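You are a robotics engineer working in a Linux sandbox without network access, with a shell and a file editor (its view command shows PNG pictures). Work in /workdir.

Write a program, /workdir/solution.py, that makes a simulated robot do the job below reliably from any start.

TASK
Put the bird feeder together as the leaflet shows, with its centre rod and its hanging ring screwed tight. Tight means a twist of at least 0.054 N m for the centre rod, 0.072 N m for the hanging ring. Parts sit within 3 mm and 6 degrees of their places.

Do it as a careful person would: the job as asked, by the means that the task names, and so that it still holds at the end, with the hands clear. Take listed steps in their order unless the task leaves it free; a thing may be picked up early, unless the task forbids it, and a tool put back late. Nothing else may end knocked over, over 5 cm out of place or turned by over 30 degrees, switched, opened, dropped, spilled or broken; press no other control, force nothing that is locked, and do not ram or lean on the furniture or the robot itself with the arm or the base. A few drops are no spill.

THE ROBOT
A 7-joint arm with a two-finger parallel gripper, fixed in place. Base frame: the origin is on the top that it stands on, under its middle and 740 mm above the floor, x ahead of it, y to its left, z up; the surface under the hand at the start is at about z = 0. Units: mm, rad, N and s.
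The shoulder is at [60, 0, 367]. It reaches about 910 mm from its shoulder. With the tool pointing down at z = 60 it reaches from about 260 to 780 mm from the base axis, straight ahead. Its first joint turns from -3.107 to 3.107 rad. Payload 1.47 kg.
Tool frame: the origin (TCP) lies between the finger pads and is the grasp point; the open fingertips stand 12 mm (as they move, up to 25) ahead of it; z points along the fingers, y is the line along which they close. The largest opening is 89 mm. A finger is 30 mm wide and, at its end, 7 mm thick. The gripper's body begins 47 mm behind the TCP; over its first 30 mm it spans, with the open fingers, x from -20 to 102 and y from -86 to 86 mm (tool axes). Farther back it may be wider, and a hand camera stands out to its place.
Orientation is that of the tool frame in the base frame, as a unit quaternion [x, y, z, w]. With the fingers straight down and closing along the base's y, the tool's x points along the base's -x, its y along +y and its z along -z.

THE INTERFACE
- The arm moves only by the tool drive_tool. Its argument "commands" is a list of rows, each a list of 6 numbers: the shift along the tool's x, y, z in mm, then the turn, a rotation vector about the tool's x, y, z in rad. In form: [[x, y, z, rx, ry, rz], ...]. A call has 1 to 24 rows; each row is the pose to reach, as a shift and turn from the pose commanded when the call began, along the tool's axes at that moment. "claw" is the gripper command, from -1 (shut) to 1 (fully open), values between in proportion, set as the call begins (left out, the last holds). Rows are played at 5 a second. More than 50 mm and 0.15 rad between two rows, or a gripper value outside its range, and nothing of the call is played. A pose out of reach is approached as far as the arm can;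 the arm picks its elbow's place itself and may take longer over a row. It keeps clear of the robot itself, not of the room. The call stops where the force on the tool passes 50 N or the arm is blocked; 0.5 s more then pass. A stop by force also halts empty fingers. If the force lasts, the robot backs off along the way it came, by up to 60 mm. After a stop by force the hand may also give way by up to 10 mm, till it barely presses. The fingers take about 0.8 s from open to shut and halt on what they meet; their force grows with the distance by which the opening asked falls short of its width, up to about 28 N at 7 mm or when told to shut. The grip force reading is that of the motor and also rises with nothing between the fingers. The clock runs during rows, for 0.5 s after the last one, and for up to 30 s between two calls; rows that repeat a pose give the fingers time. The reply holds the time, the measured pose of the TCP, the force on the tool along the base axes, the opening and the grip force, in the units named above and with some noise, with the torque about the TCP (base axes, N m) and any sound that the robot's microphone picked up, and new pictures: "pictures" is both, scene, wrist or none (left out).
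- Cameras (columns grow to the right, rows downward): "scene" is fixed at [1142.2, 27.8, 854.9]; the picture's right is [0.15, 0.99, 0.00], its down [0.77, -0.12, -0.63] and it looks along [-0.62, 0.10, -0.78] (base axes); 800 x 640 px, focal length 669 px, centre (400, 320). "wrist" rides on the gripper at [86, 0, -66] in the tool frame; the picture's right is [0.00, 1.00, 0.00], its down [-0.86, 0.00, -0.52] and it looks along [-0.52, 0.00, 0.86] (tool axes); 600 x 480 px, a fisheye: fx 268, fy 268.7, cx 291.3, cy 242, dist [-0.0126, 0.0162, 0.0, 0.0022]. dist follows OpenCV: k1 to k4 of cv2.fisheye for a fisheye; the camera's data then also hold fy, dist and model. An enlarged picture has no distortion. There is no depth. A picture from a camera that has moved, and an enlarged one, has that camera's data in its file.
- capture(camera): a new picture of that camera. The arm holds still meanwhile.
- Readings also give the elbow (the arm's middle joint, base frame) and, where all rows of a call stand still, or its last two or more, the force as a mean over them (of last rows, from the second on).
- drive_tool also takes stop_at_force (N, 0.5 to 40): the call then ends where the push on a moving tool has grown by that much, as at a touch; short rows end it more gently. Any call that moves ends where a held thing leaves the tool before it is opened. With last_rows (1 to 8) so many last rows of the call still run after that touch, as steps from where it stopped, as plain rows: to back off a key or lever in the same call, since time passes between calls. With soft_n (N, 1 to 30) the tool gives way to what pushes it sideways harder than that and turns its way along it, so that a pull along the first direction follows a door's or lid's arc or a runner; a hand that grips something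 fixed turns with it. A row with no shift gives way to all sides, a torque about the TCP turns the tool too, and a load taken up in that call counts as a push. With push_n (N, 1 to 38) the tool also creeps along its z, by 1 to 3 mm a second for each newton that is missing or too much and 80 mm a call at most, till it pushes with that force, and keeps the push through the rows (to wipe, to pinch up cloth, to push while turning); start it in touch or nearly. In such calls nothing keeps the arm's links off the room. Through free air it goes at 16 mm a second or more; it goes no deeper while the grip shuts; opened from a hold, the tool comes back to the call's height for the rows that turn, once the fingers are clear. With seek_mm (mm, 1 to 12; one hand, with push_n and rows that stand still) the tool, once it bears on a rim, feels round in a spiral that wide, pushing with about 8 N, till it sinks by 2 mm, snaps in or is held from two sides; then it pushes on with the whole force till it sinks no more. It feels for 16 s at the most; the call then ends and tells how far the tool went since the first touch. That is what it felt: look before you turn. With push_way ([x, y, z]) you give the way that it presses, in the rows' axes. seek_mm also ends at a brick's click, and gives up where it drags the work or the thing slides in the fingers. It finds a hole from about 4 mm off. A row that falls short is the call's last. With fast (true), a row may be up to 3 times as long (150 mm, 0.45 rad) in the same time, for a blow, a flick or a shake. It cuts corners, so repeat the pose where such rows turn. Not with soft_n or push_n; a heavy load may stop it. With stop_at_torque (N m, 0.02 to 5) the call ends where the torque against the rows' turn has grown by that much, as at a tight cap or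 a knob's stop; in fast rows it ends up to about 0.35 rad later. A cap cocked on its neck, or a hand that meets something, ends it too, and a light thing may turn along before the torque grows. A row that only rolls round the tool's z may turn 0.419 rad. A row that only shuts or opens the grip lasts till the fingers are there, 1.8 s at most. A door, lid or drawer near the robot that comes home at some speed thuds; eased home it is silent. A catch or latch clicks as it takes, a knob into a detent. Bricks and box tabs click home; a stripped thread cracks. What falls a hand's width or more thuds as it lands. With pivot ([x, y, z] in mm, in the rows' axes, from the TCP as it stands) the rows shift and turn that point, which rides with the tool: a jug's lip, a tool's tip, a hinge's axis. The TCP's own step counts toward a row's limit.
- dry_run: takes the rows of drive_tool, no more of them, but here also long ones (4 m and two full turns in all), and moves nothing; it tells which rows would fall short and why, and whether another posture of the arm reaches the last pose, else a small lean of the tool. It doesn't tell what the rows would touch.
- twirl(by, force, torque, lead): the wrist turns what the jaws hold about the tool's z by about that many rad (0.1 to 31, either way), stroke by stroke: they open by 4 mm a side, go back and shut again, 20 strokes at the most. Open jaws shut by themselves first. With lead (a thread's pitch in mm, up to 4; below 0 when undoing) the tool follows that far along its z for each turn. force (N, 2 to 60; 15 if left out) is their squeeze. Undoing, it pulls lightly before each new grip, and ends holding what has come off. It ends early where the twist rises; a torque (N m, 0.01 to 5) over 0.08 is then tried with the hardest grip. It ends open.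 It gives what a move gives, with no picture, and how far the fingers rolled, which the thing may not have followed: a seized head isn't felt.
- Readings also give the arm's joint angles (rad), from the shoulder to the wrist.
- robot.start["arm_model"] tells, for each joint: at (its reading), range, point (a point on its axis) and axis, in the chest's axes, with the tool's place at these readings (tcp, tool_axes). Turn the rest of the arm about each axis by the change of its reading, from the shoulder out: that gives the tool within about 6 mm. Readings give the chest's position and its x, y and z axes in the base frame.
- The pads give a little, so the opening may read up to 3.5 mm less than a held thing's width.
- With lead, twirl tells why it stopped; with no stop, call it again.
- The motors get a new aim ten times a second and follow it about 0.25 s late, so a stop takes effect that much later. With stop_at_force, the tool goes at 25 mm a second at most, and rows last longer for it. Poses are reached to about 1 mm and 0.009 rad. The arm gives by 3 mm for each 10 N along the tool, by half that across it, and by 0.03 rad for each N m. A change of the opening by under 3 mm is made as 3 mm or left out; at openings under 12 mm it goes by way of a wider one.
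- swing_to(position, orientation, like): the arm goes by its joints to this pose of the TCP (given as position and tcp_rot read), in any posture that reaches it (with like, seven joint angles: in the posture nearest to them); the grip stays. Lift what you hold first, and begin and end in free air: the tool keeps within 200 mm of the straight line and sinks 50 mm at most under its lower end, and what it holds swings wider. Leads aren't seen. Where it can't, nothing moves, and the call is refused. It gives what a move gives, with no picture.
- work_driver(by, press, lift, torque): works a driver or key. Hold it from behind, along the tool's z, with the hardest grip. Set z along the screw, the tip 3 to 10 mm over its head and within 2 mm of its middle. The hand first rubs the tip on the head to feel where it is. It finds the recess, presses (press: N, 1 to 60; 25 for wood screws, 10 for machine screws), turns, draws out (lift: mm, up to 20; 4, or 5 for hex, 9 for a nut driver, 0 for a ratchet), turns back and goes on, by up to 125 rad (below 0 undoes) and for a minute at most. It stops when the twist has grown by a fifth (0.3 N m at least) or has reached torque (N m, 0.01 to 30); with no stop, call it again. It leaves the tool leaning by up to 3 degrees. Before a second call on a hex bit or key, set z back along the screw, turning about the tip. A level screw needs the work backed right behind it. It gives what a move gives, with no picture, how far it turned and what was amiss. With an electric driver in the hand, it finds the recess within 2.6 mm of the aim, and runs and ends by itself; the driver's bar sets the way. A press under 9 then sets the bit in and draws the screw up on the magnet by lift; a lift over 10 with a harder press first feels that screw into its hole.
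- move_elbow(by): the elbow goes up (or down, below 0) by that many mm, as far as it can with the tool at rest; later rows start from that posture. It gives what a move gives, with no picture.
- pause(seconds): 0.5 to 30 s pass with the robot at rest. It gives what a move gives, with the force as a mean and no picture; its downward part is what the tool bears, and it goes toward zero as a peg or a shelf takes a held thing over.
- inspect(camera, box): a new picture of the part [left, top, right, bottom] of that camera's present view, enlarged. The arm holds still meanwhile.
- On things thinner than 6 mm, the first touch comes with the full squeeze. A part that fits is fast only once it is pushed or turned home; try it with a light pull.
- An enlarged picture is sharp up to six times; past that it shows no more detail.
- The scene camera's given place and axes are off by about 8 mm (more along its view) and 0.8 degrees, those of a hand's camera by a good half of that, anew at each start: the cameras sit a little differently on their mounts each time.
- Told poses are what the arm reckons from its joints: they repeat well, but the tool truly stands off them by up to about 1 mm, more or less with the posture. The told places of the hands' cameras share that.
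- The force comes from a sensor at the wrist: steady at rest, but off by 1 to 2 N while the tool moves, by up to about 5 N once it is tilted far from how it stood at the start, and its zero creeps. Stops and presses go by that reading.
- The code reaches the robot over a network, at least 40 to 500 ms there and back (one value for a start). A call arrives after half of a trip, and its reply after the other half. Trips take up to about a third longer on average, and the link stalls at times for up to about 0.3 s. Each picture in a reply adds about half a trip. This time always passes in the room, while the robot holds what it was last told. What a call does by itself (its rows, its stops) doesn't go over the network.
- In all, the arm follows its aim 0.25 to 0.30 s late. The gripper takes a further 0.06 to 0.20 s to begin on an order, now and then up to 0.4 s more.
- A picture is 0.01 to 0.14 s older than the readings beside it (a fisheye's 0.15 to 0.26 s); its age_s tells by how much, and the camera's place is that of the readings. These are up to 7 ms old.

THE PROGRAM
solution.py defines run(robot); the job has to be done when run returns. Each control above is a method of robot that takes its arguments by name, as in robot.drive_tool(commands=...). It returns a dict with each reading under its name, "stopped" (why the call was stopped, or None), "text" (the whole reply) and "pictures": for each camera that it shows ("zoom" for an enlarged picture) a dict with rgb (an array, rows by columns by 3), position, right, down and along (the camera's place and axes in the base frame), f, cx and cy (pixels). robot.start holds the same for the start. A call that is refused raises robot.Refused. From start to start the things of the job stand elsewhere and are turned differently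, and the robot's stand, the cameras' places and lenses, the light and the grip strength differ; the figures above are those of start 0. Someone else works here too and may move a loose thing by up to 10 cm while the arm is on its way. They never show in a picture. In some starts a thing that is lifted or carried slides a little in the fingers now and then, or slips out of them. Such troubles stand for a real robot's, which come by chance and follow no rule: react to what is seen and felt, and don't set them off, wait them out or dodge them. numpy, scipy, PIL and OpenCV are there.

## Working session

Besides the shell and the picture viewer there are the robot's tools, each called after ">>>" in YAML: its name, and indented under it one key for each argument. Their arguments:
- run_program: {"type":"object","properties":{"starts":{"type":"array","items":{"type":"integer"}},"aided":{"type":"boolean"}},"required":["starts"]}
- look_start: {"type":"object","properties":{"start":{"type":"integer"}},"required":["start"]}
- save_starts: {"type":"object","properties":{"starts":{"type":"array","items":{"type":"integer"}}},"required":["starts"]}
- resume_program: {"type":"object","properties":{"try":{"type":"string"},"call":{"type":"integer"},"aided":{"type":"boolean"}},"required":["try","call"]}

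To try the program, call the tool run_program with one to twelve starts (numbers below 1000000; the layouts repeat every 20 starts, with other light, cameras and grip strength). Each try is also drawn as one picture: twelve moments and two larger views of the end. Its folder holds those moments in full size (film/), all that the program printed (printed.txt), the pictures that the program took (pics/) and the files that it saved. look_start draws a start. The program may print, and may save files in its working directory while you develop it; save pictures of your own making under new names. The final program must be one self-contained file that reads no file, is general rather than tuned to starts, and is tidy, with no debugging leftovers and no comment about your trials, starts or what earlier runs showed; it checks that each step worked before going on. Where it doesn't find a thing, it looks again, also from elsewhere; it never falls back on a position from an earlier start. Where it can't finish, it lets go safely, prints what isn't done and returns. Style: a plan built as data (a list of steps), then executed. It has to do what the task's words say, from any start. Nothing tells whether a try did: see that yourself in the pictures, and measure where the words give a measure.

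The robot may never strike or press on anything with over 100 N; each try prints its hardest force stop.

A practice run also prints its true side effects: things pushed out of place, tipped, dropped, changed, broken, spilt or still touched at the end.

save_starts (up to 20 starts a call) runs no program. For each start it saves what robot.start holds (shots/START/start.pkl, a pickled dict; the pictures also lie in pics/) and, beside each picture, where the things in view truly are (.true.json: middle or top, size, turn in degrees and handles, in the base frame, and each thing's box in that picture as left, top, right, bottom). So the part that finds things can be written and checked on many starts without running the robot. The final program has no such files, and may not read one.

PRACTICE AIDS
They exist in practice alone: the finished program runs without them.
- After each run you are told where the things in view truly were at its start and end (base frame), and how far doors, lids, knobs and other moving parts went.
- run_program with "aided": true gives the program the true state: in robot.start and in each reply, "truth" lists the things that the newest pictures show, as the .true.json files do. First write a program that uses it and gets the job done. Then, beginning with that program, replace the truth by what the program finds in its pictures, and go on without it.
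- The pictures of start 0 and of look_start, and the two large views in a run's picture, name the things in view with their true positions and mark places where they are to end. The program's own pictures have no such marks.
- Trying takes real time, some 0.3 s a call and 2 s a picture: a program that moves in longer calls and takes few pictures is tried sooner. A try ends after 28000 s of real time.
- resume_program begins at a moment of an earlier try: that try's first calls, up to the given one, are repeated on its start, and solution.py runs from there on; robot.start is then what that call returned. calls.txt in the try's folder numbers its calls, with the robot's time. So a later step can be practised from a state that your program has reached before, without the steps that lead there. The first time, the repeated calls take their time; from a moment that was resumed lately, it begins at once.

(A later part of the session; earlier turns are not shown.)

```bash
cd /workdir; cat src/c_vision.py
```

```text
# ---------------------------------------------------------------- seeing

class View:
    """A picture with the pose of its camera (x right, y down, z ahead).

    tint is the table's colour in it; slack tells by how much its place may be off against the other pictures'.
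    """

    def __init__(self, picture, tool=None, mount=None, covers=(), tint=(-0.08, 0.08, 0)):
        self.rgb, self.tint, self.slack = picture["rgb"], tint, 0.0
        self.focal = np.array([picture["f"], picture.get("fy", picture["f"])])
        self.middle = np.array([picture["cx"], picture["cy"]])
        self.bend = picture.get("dist") if picture.get("model") == "fisheye" else None
        self.size = np.array(self.rgb.shape[1::-1])
        self.tool, self.covers = tool, list(covers)
        self.pose = told_pose(picture) if tool is None else tool @ mount
        self.tones = np.sqrt(self.rgb.astype(np.float32) + 4) * 16
        self.tones *= 170 / np.percentile(self.tones, 75)
        self.cache = {}
        self.open = self.inside(np.dstack(np.meshgrid(*map(np.arange, self.size)))).astype(np.float32)

    @property
    def eye(self):
        return self.pose[:3, 3]

    def pixels(self, local):
        """Picture places of points given in the camera's frame."""
        if self.bend is None:
            flat = local[..., :2] / np.maximum(local[..., 2:], 1e-3)
        else:
            out = norm(local[..., :2], axis=-1, keepdims=True) + 1e-9
            angle = np.arctan2(out, local[..., 2:])
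            flat = local[..., :2] / out * angle * np.polyval([*self.bend[::-1], 1], angle ** 2)
        return self.middle + self.focal * flat

    def project(self, points):
        return self.pixels((points - self.eye) @ self.pose[:3, :3])

    def inside(self, pixels, margin=4):
        within = ((pixels > margin) & (pixels < self.size - 1 - margin)).all(-1)
        if self.bend is not None:
            within &= norm(pixels - self.middle, axis=-1) < 1.07 * self.focal[0] - margin
        return within

    def scale(self, point):
        """Pixels to a millimetre at a point."""
        offset = point - self.eye
        return self.focal[0] / max(norm(offset) if self.bend is not None else offset @ self.pose[:3, 2], 1.0)

    def blurred(self, sigma):
        sigma = round(max(sigma, 0.8), 1)
        if sigma not in self.cache:
            self.cache[sigma] = cv2.GaussianBlur(self.tones, (0, 0), sigma)
        return self.cache[sigma]

    def colours(self):
        """Red and blue against green, and the brightness against the picture's, as logarithms."""
        logs = np.log(cv2.GaussianBlur(self.rgb.astype(np.float32), (0, 0), 1.0) + 6)
        green = logs[..., 1:2]
        return np.concatenate([logs[..., [0, 2]] - green, green - np.percentile(green, 65)], -1)

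    def likeness(self, kind):
        """From 0 to 1, how much each pixel has the colour of a kind of part."""
        if kind not in self.cache:
            middle, spread = COLOURS[kind]
            self.cache[kind] = np.exp(-0.5 * (((self.colours() - self.tint - middle) / spread) ** 2).sum(-1)).astype(np.float32)
        return self.cache[kind]

    def without(self, bodies):
        """A copy in which a search passes over the bodies; of a clear one, only over its outline."""
        view = copy.copy(self)
        view.open = self.open.copy()
        for body in (*self.covers, *bodies):
            for solid in body.shape.solids:
                local = carry(inv(self.pose) @ body.pose, solid.points)
                local = local[local[:, 2] > 0.3 * norm(local, axis=1)]
                if len(local) > 2 and solid.vertices[:, 2].max() > body.shape.floor:
                    hull = cv2.convexHull(self.pixels(local).round().astype(np.int32))
                    cv2.polylines(view.open, [hull], True, 0, 5 if body.shape.clear else 2)
                    if not body.shape.clear:
                        cv2.fillConvexPoly(view.open, hull, 0)
        return view

    def sees(self, points, covers=()):
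        seen = self.inside(self.project(points))
        for body in (*self.covers, *covers):
            if not body.shape.clear and seen.any():
                seen[seen] = ~body.hides(points[seen], self.eye)
        return seen


def told_pose(picture):
    u, _, v = np.linalg.svd(np.array([picture["right"], picture["down"], picture["along"]]).T)
    return pose(picture["position"], u @ v)


def sample(image, pixels):
    """The image's values at any array of picture places."""
    flat = np.clip(pixels, -1e4, 1e4).reshape(-1, 2).astype(np.float32)
    grid = np.resize(flat, (len(flat) // 2048 + 1, 2048, 2))
    values = cv2.remap(image, grid, None, cv2.INTER_LINEAR, borderMode=cv2.BORDER_REPLICATE)
    return values.reshape(grid.shape[0] * 2048, -1)[:len(flat)].reshape(*pixels.shape[:-1], -1)


def visible_edges(body, view, covers, spacing=6.0):
    """The body's edge points that the view shows, so many pixels apart or more, with their normals in the picture."""
    eye, step = carry(inv(body.pose), view.eye), max(spacing / view.scale(body.centre), 0.8)
    points, ways = body.shape.outline(eye, step)
    shown = ~body.shape.hides(points, eye)
    points, ways = carry(body.pose, points[shown]), ways[shown] @ body.pose[:3, :3].T
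    course = (view.project(points + 0.1 * step * ways) - view.project(points)) / 0.1
    shares = np.minimum(norm(course, axis=1) / spacing, 1) * view.sees(points, covers)
    kept = np.diff(np.cumsum(shares).round(), prepend=0) > 0
    return points[kept], unit(course[kept])[:, ::-1] * (-1, 1)


@dataclass
class Match:
    """Edge points of a body and where one view shows edges next to them."""
    points: np.ndarray
    normals: np.ndarray
    pixels: np.ndarray
    weights: np.ndarray
    scale: float

    def misses(self, view, points):
        return ((view.project(points) - self.pixels) * self.normals).sum(-1) / self.scale


def match_edges(body, view, covers, window):
    points, normals = visible_edges(body, view, covers)
    scale = view.scale(body.centre)
    if not len(points):
        return Match(points, normals, normals, np.zeros(0), scale)
    pixels, reach = view.project(points), max(window * scale, 1.5)
    steps = np.arange(-reach - 1, reach + 1.01, 0.5)
    across = pixels[:, None] + steps[:, None] * normals[:, None]
    course = (normals[:, ::-1] * (1, -1))[:, None]
    profile = np.mean([sample(view.blurred(0.8), across + k * course) for k in (-2, 0, 2)], 0)
    slope, steps = norm(profile[:, 2:] - profile[:, :-2], axis=2), steps[1:-1]
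    peaks = (slope[:, 1:-1] >= slope[:, 2:]) & (slope[:, 1:-1] >= slope[:, :-2])
    merit = peaks * np.sqrt(slope[:, 1:-1]) * np.exp(-0.85 * (steps[1:-1] / reach) ** 2)
    best, rows = merit.argmax(1) + 1, np.arange(len(points))
    before, top, after = (slope[rows, best + k] for k in (-1, 0, 1))
    offset = steps[best] + np.clip(0.25 * (before - after) / np.minimum(before - 2 * top + after, -1e-6), -0.3, 0.3)
    weights = np.clip((top - 1.8) / 4, 0, 1) * (merit.max(1) > 0)
    return Match(points, normals, pixels + offset[:, None] * normals, weights, scale)


def edge_hits(body, view, covers, within=0.6):
    """For each visible point of the body's outline, whether the picture has an edge there; and its normal."""
    match = match_edges(body, view, covers, 2 * within + view.slack / 2)
    shifts = view.slack * plane_grid((1, 1), 1 / 3).reshape(-1, 3)[:, :2] if view.slack else np.zeros((1, 2))
    near = abs(match.misses(view, match.points) - shifts @ match.normals.T) < max(within, 0.8 / match.scale)
    return max(np.minimum(2 * match.weights, 1) * near, key=np.sum), match.normals


def borne_out(body, views, covers=(), within=0.6):
    return np.concatenate([edge_hits(body, view, covers, within)[0] for view in views])


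def evidence(body, view, covers):
    """The outline's points that a picture bears out, less the others. Many that run the same way count as a few."""
    hits, normals = edge_hits(body, view, covers)
    return ((2 * hits - 1) * np.minimum(14 / (abs(normals @ normals.T) > 0.97).sum(1), 1)).sum()


def support(body, views, covers=(), within=0.6):
    """The share of the body's visible outline that the pictures bear out."""
    hits = borne_out(body, views, covers, within)
    return hits.sum() / max(len(hits), 25)


def fit_outlines(sightings, placed, size, windows, first=None):
    """Fits some numbers, each expected near 0 with a spread of 1, to edges in pictures.

    sightings holds (shape, view, covers); placed(numbers) gives the pose of each shape.
    first holds the poses at which edges are sought the first time, if other than these.
    """
    change = np.zeros(size)
    for window in windows:
        poses, first = first or placed(change), None
        matches = [match_edges(Body(shape, at), view, covers, window) for (shape, view, covers), at in zip(sightings, poses)]
        points = [carry(inv(at), match.points) for at, match in zip(poses, matches)]
        trust = np.concatenate([match.weights * min(1.0, 40 / (len(match.points) + 1)) for match in matches]) / 0.2 ** 2
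        if len(trust) < 6:
            break

        def misses(numbers):
            return np.concatenate([match.misses(view, carry(at, local)) for match, (_, view, _), at, local
                                   in zip(matches, sightings, placed(numbers), points)])

        for _ in range(4):
            miss = misses(change)
            slopes = np.array([(misses(change + 1e-3 * step) - miss) / 1e-3 for step in np.eye(size)]).T
            weights = trust / (1 + (miss / max(0.35 * window, np.median(abs(miss)))) ** 2)
            change -= np.linalg.solve(slopes.T * weights @ slopes + np.eye(size), slopes.T @ (weights * miss) + change)
    return change


def nudge(numbers, freedom):
    change = numbers * np.array(freedom, float)
    return pose(change[:3], change[3:])


def refine(body, views, freedom, covers=(), axes=None, windows=(1.6, 1.1, 0.8, 0.6)):
    """The body, moved to fit the pictures.

    freedom holds the expected errors in three shifts and three turns along axes;
    these are the base frame's, at the body's middle, if left out.
    """
    axes = pose(body.centre) if axes is None else axes

    def moved(numbers):
        return axes @ nudge(numbers[:6], freedom) @ inv(axes) @ body.pose

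    def placed(numbers):
        at = moved(numbers)
        return [shifted(at, view.slack * view.pose[:3, :2] @ shift) for view, shift in zip(views, numbers[6:].reshape(-1, 2))]

    sightings = [(body.shape, view, covers) for view in views]
    return Body(body.shape, moved(fit_outlines(sightings, placed, 6 + 2 * len(views), windows)))


def best_fit(body, rivals, views, freedom, covers, axes=None, lead=12):
    """The body as fitted where it is, and its support.

    A rival place wins if it fits worse in no view, and better by a margin that grows, up to lead, the less likely it is.
    """
    axes = pose(body.centre) if axes is None else axes
    fits = [refine(start, views, freedom, covers, axes) for start in (body, *rivals)]
    merits = np.array([[evidence(fit, view, covers) for view in views] for fit in fits])
    gains = merits - merits[0]
    changes = [inv(axes) @ fit.pose @ inv(body.pose) @ axes for fit in fits]
    surprises = np.array([norm(np.r_[change[:3, 3], turn_of(change)] / freedom) ** 2 for change in changes])
    margins = gains.sum(1) + 2 * np.minimum(gains, 0).sum(1) - np.clip(1.5 * (surprises - surprises[0]), 4, lead)
    dbg("merits", merits.round(0).tolist(), np.array([norm(fit.vertices - fits[0].vertices, axis=1).max() for fit in fits[1:]]).round(1)) if len(rivals) > 1 and margins.max() > -4 else 0
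    best = fits[margins.argmax() if margins.max() > 0 else 0]
    return best, support(best, views, covers)


def refit(body, views, freedom, covers, reach, swing):
    """Fits a body anew around its place; one that leans a little is also tried upright."""
    upright = [Body(body.shape, level(body.pose, body.pose[2, 3]))] if 0.002 < lean(body.pose) < 0.05 else []
    rivals = [search(start, views, reach, swing, covers, finest=0.7) for start in (body, *upright)]
    return best_fit(body, rivals, views, freedom, covers)


def contrasts(body, views, covers, shifts, step):
    """For each shift of the body and each point of its outline, how strongly the picture changes across it."""
    columns = [np.zeros((len(shifts), 1))]
    for view in views:
        reach = max(0.6 * step * view.scale(body.centre), 1.2)
        points, normals = visible_edges(body, view, covers, max(7.0, 2 * reach))
        if len(points):
            pixels, image = view.project(points + shifts[:, None]), view.blurred(0.45 * reach)
            change = norm(sample(image, pixels + reach * normals) - sample(image, pixels - reach * normals), axis=2)
            columns.append(change / (change + 14) * sample(view.open, pixels)[..., 0])
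    return np.hstack(columns)


def turned(body, pivot, rotation):
    return Body(body.shape, pose(pivot, rotation) @ pose(-pivot) @ body.pose)


def best_of(bodies, views, covers, shifts, step):
    """Of some bodies, each tried at some shifts, the one whose outline shows best."""
    best = -np.inf, None
    for body in bodies:
        merits = (contrasts(body, views, covers, shifts, step) - 0.25).sum(1)
        best = max(best, (merits.max(), Body(body.shape, shifted(body.pose, shifts[merits.argmax()]))), key=score)
    return best[1]


def grid(reach, step):
    count = int(np.ceil(reach / step - 1e-6))
    return np.arange(-count, count + 1) * step


def plane_grid(reach, step):
    x, y = np.meshgrid(grid(reach[0], step), grid(reach[1], step))
    return np.stack([x, y, 0 * x], -1)


def search(body, views, reach, swing=0.0, covers=(), axes=None, finest=1.0):
    """Slides and turns the body in the x-y plane of axes to where its outline shows best."""
    axes = pose(body.centre) if axes is None else axes
    pivot, step = carry(inv(body.pose), axes[:3, 3]), max(finest, reach / 10, body.shape.radius * swing / 24)
    while True:
        turns = [turned(body, carry(body.pose, pivot), angle * axes[:3, 2]) for angle in grid(swing, 1.5 * step / body.shape.radius)]
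        body = best_of(turns, views, covers, plane_grid((reach, reach), step).reshape(-1, 3) @ axes[:3, :3].T, step)
        if step <= finest:
            return body
        reach, swing = 1.5 * step, min(swing, 2 * step / body.shape.radius)
        step = max(finest, step / 2.5)


def at_best_range(body, view, reach):
    """Moves the body toward the camera or away from it, to where its outline has the size that the picture shows."""
    sight = unit(body.centre - view.eye)
    bodies = [Body(body.shape, shifted(body.pose, length * sight)) for length in grid(reach, 1.5)]
    return search(best_of(bodies, [view], (), plane_grid((5, 5), 1.0).reshape(-1, 3), 1.0), [view], 2, 0.03, finest=0.7)


def register(view, body, reach, covers=()):
    """Corrects the pose of a picture that is up to reach off, so that it shows a body where that is."""
    axes, pixel = pose(body.centre, view.pose[:3, :3]), max(1 / view.scale(body.centre), 0.5)
    seen = search(body, [view], reach, reach / 1000, covers, axes, 1.4 * pixel)
    freedom = reach * np.array([1, 1, 1, 0.002, 0.002, 0.002])
    seen = refine(seen, [view], freedom, covers, axes, pixel * np.array([4, 4, 3, 3, 2, 2, 1.5]))
    view.pose = body.pose @ inv(seen.pose) @ view.pose


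def green_spots(view):
    """Where on the table a picture shows the largest green patches."""
    points = plane_grid((700, 900), 6.0) + (400, 0, 14)
    green, pixels = np.clip((view.tint - view.colours())[..., :2].min(-1) / 0.15, 0, 1), view.project(points)
    green = cv2.GaussianBlur(sample(green.astype(np.float32), pixels)[..., 0] * view.inside(pixels), (0, 0), 7.5)
    for _ in range(3):
        spot = points.reshape(-1, 3)[green.argmax()]
        green[norm(points - spot, axis=2) < 130] = 0
        yield spot * (1, 1, 0)


def colouring(body, views, kind, shifts=np.zeros((1, 3))):
    """For each shift of the body, how much its inside has the colour of its kind in every picture."""
    points = carry(body.pose, body.shape.core) + shifts[:, None]
    shares = [sample(view.likeness(kind) * view.open, view.project(points))[..., 0].mean(1) for view in views]
    return np.mean(shares, 0)


def resting(kind, tilt, yaw, place):
    """A loose part tipped about its x axis, with its middle over a place on which it rests."""
    body = Body(SHAPES[kind], spin(yaw) @ pose(rotation=(tilt, 0, 0)))
    body.pose = shifted(body.pose, place - (*body.centre[:2], body.vertices[:, 2].min()))
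    return body


def hunt(kind, views, middle, reach, tilt):
    """The likeliest places of a loose part within reach of a point."""
    shape, step = SHAPES[kind], 4.0
    shifts, finds = plane_grid((reach, reach), step).reshape(-1, 3), []
    period = 2 * np.pi if tilt else 2 * np.pi / len(KINDS[kind].turns)
    for yaw in np.arange(0, period, min(1.6 * step / shape.radius, 0.5)):
        body = resting(kind, tilt, yaw, middle)
        colour = 0.15 + colouring(body, views, kind, shifts)
        near = np.argsort(-colour)[:len(shifts) // (1 if kind in ("pane", "rod") else 12)]
        edges = [contrasts(body, views, (), some, step).mean(1) for some in np.array_split(shifts[near], len(near) // 3000 + 1)]
        scores = colour[near] * np.concatenate(edges) ** 2
        finds += [(scores[k], Body(shape, shifted(body.pose, shifts[near[k]]))) for k in np.argsort(-scores)[:6]]
    chosen = []
    for _, body in sorted(finds, key=score, reverse=True):
        if len(chosen) < 3 and not any(alike(body, other) for other in chosen):
            chosen.append(body)
    return chosen


def hunt_in_row(kind, views, rack):
    """For each lean, the likeliest place of a part that has fallen among its holders and is still in line with them."""
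    middle = carry(rack, np.mean(HOLDERS[kind], 0)[:3, 3])
    shifts = plane_grid((24, 130), 2.0).reshape(-1, 3) @ rack[:3, :3].T
    for tilt in rad(either(*range(14, 80, 3))):
        yield best_of([resting(kind, tilt, heading(rack), middle)], views, (), shifts, 2.0)


def alike(a, b):
    return norm(a.centre - b.centre) < 0.5 * a.shape.radius and a.pose[:3, 2] @ b.pose[:3, 2] > 0.7


def lean_into_place(body, views, covers, reach):
    """Fits a part that may lie in any way: it is turned about one axis after another, and slid all ways each time."""
    for step, swing in ((reach / 4, 0.3), (reach / 7, 0.15), (0.7, 0.06)):
        shifts = np.array(list(itertools.product(grid(4 * step, step), repeat=3)))
        for axis in (UP, *around(UP, 4)[:2] @ turn((0, 0, heading(body.pose))).T):
            turns = [turned(body, body.centre, angle * axis) for angle in grid(swing, 1.3 * step / body.shape.radius)]
            body = best_of(turns, views, covers, shifts[shifts[:, 2] >= min(-2 * step - body.vertices[:, 2].min(), 0)], step)
    return refine(body, views, (1.5, 1.5, 1.5, 0.04, 0.04, 0.04), covers, windows=(1.2, 0.9, 0.7, 0.6))


def by_its_ends(body, views, covers):
    """The body, slid along its length if its ends then show clearly better."""
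    def merit(slide):
        return sum(evidence(Body(body.shape, shifted(body.pose, slide * body.lengthwise)), view, covers) for view in views)

    slide = max(grid(20, 1.0), key=lambda slide: merit(slide) - 8 * (slide != 0))
    return Body(body.shape, shifted(body.pose, slide * body.lengthwise))
```

```bash
cd /workdir; cat src/d_arm.py; cat dev/t120.py dev/t121.py
```

```text
# ---------------------------------------------------------------- the arm

LINK_RADIUS, LINK_MARGIN = 58.0, 15.0
LINE, SWING = "line", "swing"
ROUGHLY_KNOWN = {"leaflet": 12.0, "stand": 1.5}
GUIDES = ("base", "rack", "tray")
FIXED = ("stand", "mast", "room")


class Joints:
    """The arm's model: where its tool and links stand at given joint angles."""

    def __init__(self, start):
        model = start["arm_model"]
        chest = pose(start["chest position"], np.array(start["chest axes"]).T)
        self.points = carry(chest, model["point"])
        self.axes = unit(np.array(model["axis"]) @ chest[:3, :3].T)
        self.tool = chest @ pose(model["tcp"], np.array(model["tool_axes"]).T)
        self.at = np.array(model["at"])
        self.low, self.high = np.array(model["range"]).T + [[0.08], [-0.08]]

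    def forward(self, angles):
        """The tool's pose, and a point and the direction of each joint's axis."""
        rotation, shift, points, axes = np.eye(3), np.zeros(3), [], []
        for point, axis, angle in zip(self.points, self.axes, angles - self.at):
            points.append(rotation @ point + shift)
            axes.append(rotation @ axis)
            rotation = rotation @ turn(axis * angle)
            shift = points[-1] - rotation @ point
        return pose(shift, rotation) @ self.tool, np.array(points), np.array(axes)

    def bearing(self, point):
        return np.arctan2(*(point - self.points[0])[1::-1])

    def wrist_turn(self, tool):
        """About how far the last joint stands from its middle at a tool pose."""
        level = turn(np.cross(tool[:3, 2], -UP)) @ tool[:3, :3]
        return wrap(self.bearing(carry(tool, (0, 0, -200))) - heading(level))

    def solve(self, tool):
        """Joint angles for a tool pose with the elbow and the forearm about upright, or None."""
        angles = np.array([self.bearing(carry(tool, (0, 0, -200))), 0, 0, 2.1, 0, 1.1, self.wrist_turn(tool)])
        upright = np.diag([0, 0, 0.02, 0, 0.012, 0, 0])
        for _ in range(25):
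            now, points, axes = self.forward(angles)
            miss = np.r_[(tool - now)[:3, 3] / 300, cv2.Rodrigues(tool[:3, :3] @ now[:3, :3].T)[0][:, 0]]
            slopes = np.r_[np.cross(axes, now[:3, 3] - points).T / 300, axes.T, upright]
            step = np.linalg.solve(slopes.T @ slopes + 1e-4 * np.eye(7), slopes.T @ np.r_[miss, -upright @ angles])
            if norm(miss) < 3e-3 and norm(step) < 0.03:
                return angles
            angles = np.clip(angles + step * min(1.0, 0.5 / norm(step)), self.low, self.high)
        return None

    def strain(self, angles):
        """How awkward a posture is: near a joint's end, stretched out at elbow or wrist, or twisted."""
        room = np.minimum(angles - self.low, self.high - angles)
        stretch = max(0.75 - angles[3], 0) + max(0.35 - abs(angles[5]), 0)
        return np.maximum(0.45 - room, 0).sum() + stretch + 0.1 * (angles[2] ** 2 + angles[4] ** 2)

    def links(self, angles):
        """Points along the middle of the arm, from the shoulder to the hand; elbow and wrist bulge to one side."""
        tool, points, axes = self.forward(angles)
        chain = [points[1], points[2], points[3], points[3] - 70 * axes[3], points[5] - 170 * axes[4],
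                 points[5] - 50 * axes[5], points[5] + 15 * axes[5], carry(tool, (0, 0, -245)), carry(tool, (0, 0, -170))]
        return np.vstack([along(a, b, 30) for a, b in zip(chain, chain[1:])])


def twisted(angles):
    """Whether the elbow stands out to one side."""
    return abs(angles[2]) > 0.35


def between(start, goal, share):
    """The pose at a share of the straight way from start to goal."""
    return start @ pose(share * carry(inv(start), goal[:3, 3]), share * turn_of(inv(start) @ goal))


def distance(a, b):
    """How unlike two poses are, with a turn counted 100 mm out from its axis."""
    return apart(a, b) + 100 * norm(turn_of(inv(a) @ b))


def backed(tool, length):
    return tool @ pose((0, 0, -length))


class Arm:
    """Moves the arm, works the fingers and takes pictures.

    held is the part in the fingers, in the tool's frame; grasp is the opening at which they hold it.
    """

    def __init__(self, robot):
        self.robot = robot
        self.joints = Joints(robot.start)
        self.held = self.grasp = self.scene = None
        self.read(robot.start)
        self.mount = inv(self.tool) @ told_pose(robot.start["pictures"]["wrist"])
        self.lens = View(robot.start["pictures"]["wrist"])
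        self.tint = self.lens.tint

    def read(self, reply, way=()):
        """Takes in a reply. Rows count from the commanded pose, the aim: it is kept track of along their way."""
        self.tool = pose(reply["position"], Rotation.from_quat(reply["tcp_rot"]).as_matrix())
        if reply["stopped"]:
            way = [between(a, b, share) for a, b in zip(way, way[1:]) for share in np.linspace(0, 1, 21)]
            way = sorted(way, key=lambda at: -distance(at, self.tool))
        close = way and distance(way[-1], self.tool) < 6
        self.aim = between(way[-1], self.tool, 0.15) if close else self.tool
        self.angles = np.array(reply["joint angles"])
        self.opening = reply["finger_gap"]
        self.force, self.moment = np.array(reply["ft_force"]), np.array(reply["moment"])
        self.stopped = reply["stopped"]
        if self.held and self.empty:
            self.held, place = None, self.load.centre
            raise Trouble("the part slipped out of the fingers", place)
        if self.held and self.opening < self.grasp - 2.5:
            fingers, load = Body(hand_shape(round(self.opening + 2)), self.tool), self.load
            slides = (slide for slide in range(40) if gap_between(fingers, Body(load.shape, raised(load.pose, -slide)), 1) > 0)
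            self.hold(load.shape, raised(load.pose, -next(slides, 0)))
            raise Trouble("the part has slid in the fingers")
        return reply

    def hold(self, shape, place):
        """Notes that the fingers hold a part, which is now at a pose."""
        self.held, self.grasp = Body(shape, inv(self.tool) @ place), self.opening

    @property
    def empty(self):
        """Whether the fingers have shut on nothing."""
        return self.opening < 1.2

    @property
    def hand(self):
        return Body(hand_shape(round(self.opening)), self.tool)

    @property
    def load(self):
        """The part in the fingers, where it is now."""
        return Body(self.held.shape, self.tool @ self.held.pose)

    def drive(self, rows, **options):
        rows = [[float(value) for value in row] for row in rows]
        way = [self.aim] + [self.aim @ pose(row[:3], row[3:]) for row in rows]
        return self.read(self.robot.drive_tool(commands=rows, **options), way)

    def line(self, goal, stride=35.0, rest=1, **options):
        """Goes straight to a pose; tells whether it got there without a stop."""
        while True:
            change = inv(self.aim) @ goal
            row = np.r_[change[:3, 3], turn_of(change)]
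            count = int(max(norm(row[:3]) / stride, norm(row[3:]) / 0.13)) + 1
            shares = np.minimum(np.arange(1, count + rest + 1) / count, 1)[:24]
            self.drive(np.outer(shares, row), **options)
            if self.stopped or shares[-1] == 1:
                return not self.stopped

    def path(self, poses, **options):
        changes = [inv(self.aim) @ at for at in poses]
        self.drive([np.r_[change[:3, 3], turn_of(change)] for change in changes], **options)

    def roll(self, angle, position, stride, **options):
        """Turns the tool about its own z at a position close by, and rests."""
        count = int(abs(angle) / stride) + 1
        shares = np.minimum(np.arange(count + 3) / count, 1)
        self.drive([np.r_[carry(inv(self.aim), position), 0, 0, share * angle] for share in shares], **options)

    def rest(self):
        """Lets the arm come to rest, so that its readings hold for a picture."""
        self.drive([np.zeros(6)])

    def swing(self, goal, angles):
        orientation = Rotation.from_matrix(goal[:3, :3]).as_quat()
        self.read(self.robot.swing_to(position=goal[:3, 3].tolist(), orientation=orientation.tolist(), like=angles.tolist()), [goal])

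    def lift_elbow(self):
        self.read(self.robot.move_elbow(by=250))

    def fingers(self, opening):
        self.drive([np.zeros(6)] * 2, claw=float(np.clip(2 * opening / WIDEST - 1, -1, 1)))

    def enlarge(self, camera, lens, local, margin):
        """A camera's picture, enlarged around some points that are given in its own frame."""
        pixels = lens.pixels(local)
        half = np.clip(np.ptp(pixels, axis=0).max() / 2 + margin * lens.focal[0] / norm(local.mean(0)), 30, 190)
        middle = np.clip((pixels.min(0) + pixels.max(0)) / 2, half, lens.size - half)
        box = np.r_[middle - half, middle + half].astype(int).tolist()
        return self.robot.inspect(camera=camera, box=box)["pictures"]["zoom"]

    def view(self, picture):
        """A picture that the hand camera has just taken."""
        return View(picture, self.tool, self.mount, [Body(hand_shape(round(self.opening), False), self.tool)], self.tint)

    def look(self, points, margin):
        """The hand camera's view of some points."""
        return self.view(self.enlarge("wrist", self.lens, carry(inv(self.tool @ self.mount), points), margin))

    def watch(self, points, margin):
        """The fixed camera's view of some points."""
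        view = View(self.enlarge("scene", self.scene, carry(inv(self.scene.pose), points), margin), covers=[self.hand])
        view.pose = self.scene.pose
        return view


class Space:
    """What stands on the table, and the ways that keep clear of it."""

    def __init__(self, arm):
        self.arm, self.joints = arm, arm.joints
        self.things = {name: Body(SHAPES[name], np.eye(4)) for name in ("stand", "mast")}

    def others(self, *names):
        return [body for name, body in self.things.items() if name not in names]

    def bearer(self, point):
        """The name of the base or the tray that lies under a point, if any."""
        low = (point * (1, 1, 0) + 2 * UP)[None]
        return next((name for name in GUIDES if self.things[name].distance(low)[0] < 0), None)

    def floor_at(self, point):
        bearer = self.bearer(point)
        return SHAPES[bearer].floor if bearer else 0.0

    def unsink(self, body):
        """Raises a body that was measured a little into what it lies on."""
        depth = max(self.floor_at(vertex) - vertex[2] for vertex in body.vertices)
        body.pose = raised(body.pose, np.clip(depth, 0, 1.0))

    def move(self, guide, place):
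        """Notes a new place of the base or a tray, and so of all that stands on it."""
        change = level(place) @ inv(self.things[guide].pose)
        for body in [body for body in self.others("leaflet", *FIXED) if self.bearer(body.centre) == guide]:
            body.pose = change @ body.pose

    def clear(self, body, margin, skip=()):
        """Whether a body keeps a margin from the table and the things, and more from the leaflet."""
        if body.vertices[:, 2].min() < min(margin, 10):
            return False
        for name, other in self.things.items():
            need = margin + ROUGHLY_KNOWN.get(name, 0)
            if name not in skip and gap_between(body, other, need) < need:
                return False
        return True

    def vacant(self, kind, place, name):
        """Whether no part, the named one aside, is in the way of one of that kind at a pose."""
        body = Body(SHAPES[kind], place)
        return all(gap_between(body, other, 0) > -1.5 and other.distance(carry(place, body.shape.core)).min() > -0.5
                   for other in self.others(name, *GUIDES))

    def steady(self, name, body):
        """Whether a loose part could rest as it is, with its middle over the points at which something bears it."""
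        points = carry(body.pose, np.vstack([solid.points for solid in body.shape.solids]))
        gaps = np.min([points[:, 2], *(other.distance(points) for other in self.others(name, "leaflet"))], 0)
        feet = points[gaps < np.clip(gaps.min(), 0, 3) + 4] - body.centre
        return (feet @ around(UP, 16).T > -3).any(0).all()

    def link_gaps(self, angles):
        """How far the links keep from the table and from each thing that is near them."""
        links, gaps = self.joints.links(angles), []
        for body in self.others("stand"):
            near = norm(links - body.centre, axis=1).min() < body.shape.radius + LINK_RADIUS + LINK_MARGIN
            gaps.append(body.distance(links).min() if near else np.inf)
        return np.array([links[:, 2].min(), *gaps]) - LINK_RADIUS

    def links_clear(self, angles, margin=LINK_MARGIN):
        return (self.link_gaps(angles) > margin).all()

    def hand_clear(self, tool, opening, margin):
        """Whether the hand and its load are clear of everything at a pose."""
        held = self.arm.held
        bodies = [Body(hand_shape(round(opening)), tool)] + ([Body(held.shape, tool @ held.pose)] if held else [])
        return all(self.clear(body, margin) for body in bodies)

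    def free(self, tool, angles, opening, margin, link_margin=LINK_MARGIN):
        return self.links_clear(angles, np.minimum(margin, link_margin)) and self.hand_clear(tool, opening, margin)

    def leg(self, start, angles, goal, refused):
        """How the arm can go from one pose to another: (manner, goal, its angles), or None.

        refused holds the poses that the robot would not swing to. From a twisted posture,
        in which the links may start out too near a thing, it is enough that they get no nearer.
        """
        ends = self.joints.solve(goal)
        if ends is None:
            return None
        sliding = apart(start, goal) < 270 and norm(turn_of(inv(start) @ goal)) < 0.15
        straight = abs(ends - angles).max() < (1.8 if sliding else 0.7) and (sliding or not twisted(angles))
        link_margin = np.minimum(self.link_gaps(angles) - 1, LINK_MARGIN) if twisted(angles) else LINK_MARGIN
        if not straight and any(distance(goal, other) < 1 for other in refused):
            return None
        length = max(apart(start, goal), 200 * abs(ends - angles).max())
        for share in np.linspace(0, 1, int(length / 18) + 2)[1:]:
            now = angles + share * (ends - angles)
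            tool = between(start, goal, share) if straight else self.joints.forward(now)[0]
            margin = np.clip(0.25 * length * min(share, 1 - share), 3, 12 if straight else 30)
            if not self.free(tool, now, self.arm.opening, margin, link_margin):
                return None
        return LINE if straight else SWING, goal, ends

    def route(self, goal, refused):
        """The lowest and most direct way to a pose that is clear, as a list of legs, or None."""
        start, known = self.arm.tool, {}

        def exits(tool):
            lifts = [(h, raised(tool, h)) for h in (0, 50, 110, 180, 260)]
            return lifts + [(h + 30, backed(tool, h)) for h in (70, 150) if tool[2, 2] > -0.98]

        middles = [(0, None)] + [(cost + 150, tool) for cost, tool in self.waypoints(start, goal)]
        ways = itertools.product(enumerate(exits(start)), enumerate(middles), enumerate(exits(goal)))
        for way in sorted(ways, key=lambda way: sum(cost for _, (cost, _) in way)):
            stops = [((k, index), tool) for k, (index, (_, tool)) in enumerate(way) if index] + [("goal", goal)]
            legs, name, tool, angles = [], "start", start, self.arm.angles
            for next_name, next_tool in stops:
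                if (name, next_name) not in known:
                    known[name, next_name] = self.leg(tool, angles, next_tool, refused)
                if known[name, next_name] is None:
                    break
                legs.append(known[name, next_name])
                name, (_, tool, angles) = next_name, legs[-1]
            else:
                return legs
        return None

    def waypoints(self, start, goal):
        """Poses high over the middle of the work, with the hand pointing down; the outer ones draw the elbow forward."""
        middle = self.things["base"].centre if "base" in self.things else start[:3, 3]
        bearing = self.joints.bearing(middle)
        yaw = bearing - (self.joints.wrist_turn(start) + self.joints.wrist_turn(goal)) / 2
        outward = np.array([np.cos(bearing), np.sin(bearing)])
        return [(z - 350 + 2 * (reach - 420), pose((*self.joints.points[0][:2] + reach * outward, z), pointing_down(yaw)))
                for reach in (420, 560) for z in (350, 430, 520)]

    def rise(self):
        """Takes the hand or else the elbow higher, where more ways are open."""
        arm = self.arm
        way = [raised(arm.tool, height) for height in range(10, 90, 10)]
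        if arm.tool[2, 3] < 350 and all(self.hand_clear(tool, arm.opening, 3) for tool in way):
            arm.line(way[-1], 5, stop_at_force=10)
        elif twisted(arm.angles):
            arm.lift_elbow()
        else:
            raise Trouble("there is no clear way for the arm")

    def travel(self, goal):
        """Goes through free air to a pose; where the robot refuses a swing, it takes a way without that one."""
        arm, refused = self.arm, []
        if twisted(arm.angles) and not self.links_clear(arm.angles):
            arm.lift_elbow()
        for _ in range(8):
            legs = self.route(goal, refused)
            if legs is None:
                self.rise()
                continue
            try:
                for manner, tool, angles in legs:
                    if manner == SWING:
                        arm.swing(tool, angles)
                    else:
                        arm.line(tool, 45)
                    if arm.stopped or apart(arm.tool, tool) > 8:
                        raise Trouble(f"the arm stopped on its way: {arm.stopped}")
                return
            except arm.robot.Refused:
                dbg("swing refused", xyz(tool), angles)
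                refused.append(tool)
        raise Trouble("none of the ways that were tried led there")
# settle small parts on and around the built feeder (penalty contacts, many at once)
from tools import *
import tools,sys,time
from scipy.ndimage import map_coordinates
tools.dbg=lambda *a:None
def scene(run,upto):
    st=pickle.load(open(f'/workdir/runs/{run}/state_{upto}.pkl','rb')); job=Job(FakeRobot(5))
    job.things.update({n:Body(SHAPES[kind_of(n)],p.copy()) for n,p in st['things'].items()}); job.arm.mount=st['mount']; job.sight.feeder[:]=st['feeder']
    return job
def sdf(bodies,lo,hi,h=1.5):
    n=((hi-lo)/h).astype(int)+1; G=np.minimum(np.broadcast_to((lo[2]+h*np.arange(n[2])).astype(np.float32),n),6).copy()
    for b in bodies:
        back=inv(b.pose)
        for s in b.shape.solids:
            V=carry(b.pose,s.vertices); a=np.clip(((V.min(0)-6-lo)/h).astype(int),0,n); c=np.clip(((V.max(0)+6-lo)/h).astype(int)+2,0,n)
            if (c<=a).any(): continue
            P=np.stack(np.meshgrid(*[lo[k]+h*np.arange(a[k],c[k]) for k in range(3)],indexing='ij'),-1)
            d=np.concatenate([s.distance(carry(back,q)) for q in np.array_split(P.reshape(-1,3),P.size//300000+1)]).reshape(P.shape[:3])
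            sl=tuple(slice(a[k],c[k]) for k in range(3)); G[sl]=np.minimum(G[sl],d)
    return G
COM={'ring':(0,0,14.2),'washer':(0,0,3.5)}
def settle(kind,G,lo,xy,rng,h=1.5,mu=.55):
    sh=SHAPES[kind]; com=np.array(COM.get(kind,sh.centre),float); pts=np.vstack([s.points for s in sh.solids])
    keep=[]
    for p in pts[rng.permutation(len(pts))]:
        if not keep or norm(np.array(keep)-p,axis=1).min()>2.8: keep.append(p)
    pts=np.array(keep)-com; N=len(xy); I=(pts**2).sum(1).mean()*.5
    R=Rotation.random(N,random_state=rng.integers(1e6)); x=np.c_[xy,np.full(N,215.)]
    def dist(W): return map_coordinates(G,((W-lo)/h).reshape(-1,3).T,order=1,mode='nearest').reshape(W.shape[:-1])
    r=np.einsum('nij,pj->npi',R.as_matrix(),pts)
    for _ in range(110): x[:,2]-=2*(dist(x[:,None]+r).min(1)>3)
    v=np.c_[rng.normal(0,110,(N,2)),np.full(N,-150.)]; w=rng.normal(0,5,(N,3)); dt=5e-4
    for t in range(3600):
        r=np.einsum('nij,pj->npi',R.as_matrix(),pts); W=x[:,None]+r; d=dist(W); i,j=np.nonzero(d<0)
        F=np.zeros((N,3)); T=np.zeros((N,3))
        if len(i):
            p=W[i,j]; n=unit(np.stack([dist(p+e*.5)-dist(p-e*.5) for e in np.eye(3)],-1)); u=v[i]+np.cross(w[i],r[i,j]); un=(u*n).sum(1)
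            cnt=np.bincount(i,minlength=N)[i]; fn=np.maximum(-d[i,j]*1.2e5-un*260,0)/cnt; ut=u-un[:,None]*n
            f=fn[:,None]*n-unit(ut)*np.minimum(mu*fn,norm(ut,axis=1)*700/cnt)[:,None]
            np.add.at(F,i,f); np.add.at(T,i,np.cross(r[i,j],f))
        v+=dt*(F-9810*UP); w+=dt*T/I; damp=1-dt*(3 if t<2400 else 25); v[:,:2]*=damp; w*=damp
        x+=dt*v; R=Rotation.from_rotvec(w*dt)*R
    return [pose(xx-M@com,M) for xx,M in zip(x,R.as_matrix())]
if __name__=='__main__':
    job=scene('034_start171','washer'); base=job.things['base'].pose; back=inv(base); rng=np.random.default_rng(0)
    B=[Body(b.shape,back@b.pose) for n,b in job.things.items() if n in job.sight.feeder]
    lo,hi=np.array([-190,-190,-6.]),np.array([190,190,200.]); G=sdf(B,lo,hi); out={}
    for kind in ('ring','washer'):
        t=time.time(); xy=rng.uniform(-115,115,(160,2)); out[kind]=settle(kind,G,lo,xy,rng,mu=.55 if kind=='ring' else .9)
        C=np.array([Body(SHAPES[kind],p).centre for p in out[kind]]); m=abs(C[:,:2]).max(1)
        print(kind,'%.0f s'%(time.time()-t),'roof',(C[:,2]>100).sum(),'on base',((C[:,2]<100)&(m<92)).sum(),'beside',((m>=92)&(m<120)).sum(),'far',(m>=120).sum())
        print(np.sort([round(np.degrees(lean(p))) for p,k in zip(out[kind],m) if k>=120]))
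    pickle.dump(out,open('/workdir/dev/settled.pkl','wb'))
# grips for settled parts: t121.py KIND [n]
from t120 import *
from multiprocessing import Pool
RUNS='029_start140 025_start41 034_start162 025_start23 025_start44 025_start45 025_start46 026_start68 025_start49 026_start70 025_start31 025_start52 026_start73 025_start34 026_start76 026_start77 025_start58 026_start79'.split()
OUT=pickle.load(open('/workdir/dev/settled.pkl','rb'))
def setup(kind,k):
    rng=np.random.default_rng(k); run=RUNS[k%len(RUNS)]; job=scene(run,'washer' if kind=='ring' else 'roof'); base=job.things['base'].pose
    p=OUT[kind][k]; b=Body(SHAPES[kind],base@p); c=carry(p,b.shape.centre); m=abs(c[:2]).max()
    if c[2]<100 and m>100: b.pose=raised(b.pose,job.space.floor_at(b.centre)*(job.space.bearer(b.centre)!='base'))
    b=turned(b,b.centre,rng.normal(0,.02,3)); b.pose=shifted(b.pose,rng.normal(0,.35,3)); job.things[kind]=b; job.space.unsink(b)
    if min(gap_between(b,job.things[n],0) for n in ('rack','tray','leaflet'))<-1.2: return None
    where='roof' if c[2]>100 else 'base' if m<92 else 'beside' if m<120 else 'far'
    return job,where,c,run
def one(a):
    kind,k=a; r=setup(kind,k)
    if r is None: return None
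    job,where,c,run=r; t=time.time(); step=[s for s in PLAN if s.name==kind][0]
    mv=job.planner.choose(step)
    return k,run,where,c.round(),round(np.degrees(lean(job.things[kind].pose))),mv and ('final' if mv.place.final else 'stand' if lean(mv.seat)<.1 or lean(mv.seat)>3 else 'lay'),round(time.time()-t,1)
if __name__=='__main__':
    kind=sys.argv[1]; ks=eval(sys.argv[2])
    with Pool(2) as p: R=[r for r in p.imap(one,[(kind,k) for k in ks]) if r]
    for w in ('roof','base','beside','far'): print(w,dict(collections.Counter(r[5] for r in R if r[2]==w)))
    for r in R:
        if r[5] is None: print(*r)
    print('slowest',sorted(r[6] for r in R)[-5:])
```

```bash
cd /workdir; cat src/a_geom.py
```

```text
"""Assembles the bird feeder in the order of its leaflet.

The hand camera is calibrated on the feeder base. Every part is found by fitting
its outline to pictures, measured again in the fingers, set in its place by
sight and touch, and checked there. Units: mm, rad, N. Poses are 4 x 4 matrices.
"""
import collections
import contextlib
import copy
import functools
import itertools
import operator
from dataclasses import dataclass, replace

import cv2
import numpy as np
from scipy.spatial import ConvexHull
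from scipy.spatial.transform import Rotation

rad = np.radians
norm = np.linalg.norm
inv = np.linalg.inv
score = operator.itemgetter(0)
UP = np.array([0.0, 0.0, 1.0])
QUARTERS = [k * np.pi / 2 for k in range(4)]


class Trouble(Exception):
    """A step did not work. The message says what was seen or felt; place, where a lost part was last."""

    def __init__(self, message, place=None):
        super().__init__(message)
        self.place = place


# ---------------------------------------------------------------- geometry

def turn(vector):
    return cv2.Rodrigues(np.array(vector, float))[0]


def turn_of(matrix):
    return Rotation.from_matrix(matrix[:3, :3]).as_rotvec()


def pose(position=(0, 0, 0), rotation=(0, 0, 0)):
    """A pose from a position and a rotation matrix or rotation vector."""
    result = np.eye(4)
    result[:3, :3] = rotation if np.ndim(rotation) == 2 else turn(rotation)
    result[:3, 3] = position
    return result


def spin(angle):
    return pose(rotation=(0, 0, angle))


def upended(length):
    return pose(length * UP, (np.pi, 0, 0))


def carry(frame, points):
    return np.asarray(points, float) @ frame[:3, :3].T + frame[:3, 3]


def shifted(frame, shift):
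    return pose(frame[:3, 3] + shift, frame[:3, :3])


def raised(frame, height):
    return shifted(frame, height * UP)


def heading(frame):
    return np.arctan2(frame[1, 0], frame[0, 0])


def lean(frame):
    """The angle between a frame's z and the vertical."""
    return np.arccos(np.clip(frame[2, 2], -1, 1))


def level(frame, height=0.0):
    """The frame set upright at a height."""
    return pose((*frame[:2, 3], height), (0, 0, heading(frame)))


def apart(a, b):
    return norm(a[:3, 3] - b[:3, 3])


def wrap(angle, period=2 * np.pi):
    return (angle + period / 2) % period - period / 2


def unit(vector):
    return vector / (norm(vector, axis=-1, keepdims=True) + 1e-12)


def around(axis, count):
    """Unit vectors evenly spread around an axis."""
    axis = unit(np.asarray(axis, float))
    first = unit(np.cross(axis, (0, 1, 0) if abs(axis[1]) < 0.9 else (1, 0, 0)))
    angles = np.arange(count) * 2 * np.pi / count
    return np.outer(np.cos(angles), first) + np.outer(np.sin(angles), np.cross(axis, first))


def along(a, b, step, margin=0.0):
    """Points on the line from a to b, a margin clear of its ends."""
    length = norm(b - a)
    margin = min(margin, length / 3)
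    count = max(2, int(np.ceil((length - 2 * margin) / step)) + 1)
    return a + np.outer(np.linspace(margin, length - margin, count), unit(b - a))


def corners(low, high):
    return np.array(list(itertools.product(*zip(low, high))), float)


def pointing_down(yaw, pitch=0.0, roll=0.0):
    """Tool axes with x along yaw; roll swings the fingers about that line, pitch toward it."""
    return turn((0, 0, yaw)) @ np.diag([1.0, -1, -1]) @ turn((roll, 0, 0)) @ turn((0, pitch, 0))


class Solid:
    """A convex lump: its bounding planes and points along its edges."""

    def __init__(self, vertices):
        hull = ConvexHull(vertices)
        self.planes = np.unique(hull.equations.round(5), axis=0)
        self.centre = (vertices.min(0) + vertices.max(0)) / 2
        self.radius = norm(vertices - self.centre, axis=1).max()
        self.vertices = vertices
        points = []
        for face, others in enumerate(hull.neighbors):
            for k, other in enumerate(others):
                if other > face and hull.equations[face, :3] @ hull.equations[other, :3] < 0.9999:
                    a, b = vertices[np.delete(hull.simplices[face], k)]
                    points.append(along(a, b, max(4.0, self.radius / 20)))
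        self.points = np.unique(np.vstack(points).round(2), axis=0)

    def distance(self, points):
        return (points @ self.planes[:, :3].T + self.planes[:, 3]).max(1)

    def hides(self, points, eye):
        depth = points @ self.planes[:, :3].T + self.planes[:, 3] + 0.2
        slope = (eye - points) @ self.planes[:, :3].T
        crossing = -depth / np.where(abs(slope) < 1e-9, 1e-9, slope)
        enters = np.where(slope < 0, crossing, 0).max(1)
        leaves = np.where(slope >= 0, crossing, 1).min(1)
        return np.maximum(enters, 0) < np.minimum(leaves, 1)


class Shape:
    """A rigid thing: convex lumps and the edges that show in a picture.

    Parts can lie on its floor. A flat thing lies square against the finger pads.
    """

    def __init__(self, clear=False, flat=False, floor=-np.inf):
        self.clear, self.flat, self.floor = clear, flat, floor
        self.solids, self.lines, self.circles, self.flanks = [], [], [], []

    def lump(self, vertices):
        self.solids.append(Solid(np.asarray(vertices, float)))

    def block(self, low, high, frame=np.eye(4), seen=True):
        points = carry(frame, corners(low, high))
        self.lump(points)
        if seen:
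            self.lines += [(points[i], points[i | bit]) for i in range(8) for bit in (1, 2, 4) if not i & bit]

    def square(self, low, high, z, frame=np.eye(4)):
        points = carry(frame, corners((*low, z), (*high, z)))[[0, 2, 6, 4]]
        self.lines += list(zip(points, np.roll(points, 1, 0)))

    def circle(self, centre, radius, axis=UP):
        self.circles.append((np.array(centre, float), radius, unit(np.array(axis, float))))

    def round(self, a, b, radius, radius_b=None, rims=(True, True)):
        """A cylinder or cone from a to b."""
        a, b = np.array(a, float), np.array(b, float)
        radius_b = radius if radius_b is None else radius_b
        ring = around(b - a, 16)
        self.lump(np.r_[a + radius * ring, b + radius_b * ring])
        self.flanks.append((a, b, radius, radius_b))
        for shown, centre, size in zip(rims, (a, b), (radius, radius_b)):
            if shown:
                self.circle(centre, size, b - a)

    def vertices(self):
        return np.vstack([solid.vertices for solid in self.solids])

    def centre(self):
        return (self.vertices.min(0) + self.vertices.max(0)) / 2

    def radius(self):
        return norm(self.vertices - self.centre, axis=1).max()

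    def balls(self):
        return np.array([s.centre for s in self.solids]), np.array([s.radius for s in self.solids])

    def core(self):
        """Some points spread through the inside."""
        points = np.random.default_rng(0).uniform(self.vertices.min(0), self.vertices.max(0), (600, 3))
        return points[np.min([solid.distance(points) for solid in self.solids], 0) < -0.7][:30]

    def outline(self, eye, step):
        """Points on the edges, with their directions, for an eye in the shape's frame."""
        lines = list(self.lines)
        for a, b, radius, radius_b in self.flanks:
            axis = unit(b - a)
            height = (eye - a) @ axis
            out = eye - a - height * axis
            cosine = (radius + (radius_b - radius) * height / norm(b - a)) / (norm(out) + 1e-9)
            if abs(cosine) < 1:
                for side in (-1, 1):
                    way = cosine * unit(out) + side * np.sqrt(1 - cosine ** 2) * np.cross(axis, unit(out))
                    lines.append((a + radius * way, b + radius_b * way))
        points = [along(a, b, step, 1.0) for a, b in lines]
        ways = [np.tile(unit(b - a), (len(p), 1)) for (a, b), p in zip(lines, points)]
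        for centre, radius, axis in self.circles:
            ring = around(axis, max(12, int(2 * np.pi * radius / step)))
            points.append(centre + radius * ring)
            ways.append(np.cross(axis, ring))
        return np.vstack(points), np.vstack(ways)

    def hides(self, points, eye):
        """Which points the shape hides from an eye, all in its own frame."""
        hidden = np.zeros(len(points), bool)
        sight = unit(points - eye)
        for solid in self.solids:
            near = ~hidden & (norm(np.cross(sight, solid.centre - eye), axis=1) < solid.radius)
            if near.any():
                hidden[near] = solid.hides(points[near], eye)
        return hidden


@dataclass
class Body:
    shape: Shape
    pose: np.ndarray

    @property
    def centre(self):
        return carry(self.pose, self.shape.centre)

    @property
    def vertices(self):
        return carry(self.pose, self.shape.vertices)

    @property
    def lengthwise(self):
        return self.pose[:3, np.ptp(self.shape.vertices, axis=0).argmax()]

    def hides(self, points, eye):
        back = inv(self.pose)
        return self.shape.hides(carry(back, points), carry(back, eye))

    def distance(self, points):
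        local = carry(inv(self.pose), points)
        return np.min([solid.distance(local) for solid in self.shape.solids], 0)


class Group(Shape):
    """Several bodies that are looked for as one, in the frame of the first."""

    def __init__(self, bodies):
        super().__init__()
        self.members = [Body(body.shape, inv(bodies[0].pose) @ body.pose) for body in bodies]
        self.vertices = np.vstack([member.vertices for member in self.members])

    def outline(self, eye, step):
        lines = [(member.pose, *member.shape.outline(carry(inv(member.pose), eye), step)) for member in self.members]
        return (np.vstack([carry(at, points) for at, points, _ in lines]),
                np.vstack([ways @ at[:3, :3].T for at, _, ways in lines]))

    def hides(self, points, eye):
        return np.any([member.hides(points, eye) for member in self.members if not member.shape.clear], 0)


def gap_between(a, b, limit):
    """The room between two bodies, counted up to a limit."""
    if norm(a.centre - b.centre) - a.shape.radius - b.shape.radius > limit:
        return limit
    there = inv(b.pose) @ a.pose
    back = inv(there)
    (centres_a, radii_a), (centres_b, radii_b) = a.shape.balls, b.shape.balls
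    rough = norm(carry(there, centres_a)[:, None] - centres_b, axis=2) - radii_a[:, None] - radii_b
    for i, j in zip(*np.nonzero(rough < limit)):
        one, other = a.shape.solids[i], b.shape.solids[j]
        if other.distance(carry(there, one.centre[None]))[0] - one.radius > limit:
            continue
        if one.distance(carry(back, other.centre[None]))[0] - other.radius > limit:
            continue
        limit = min(limit, other.distance(carry(there, one.points)).min(),
                    one.distance(carry(back, other.points)).min())
    return limit
```

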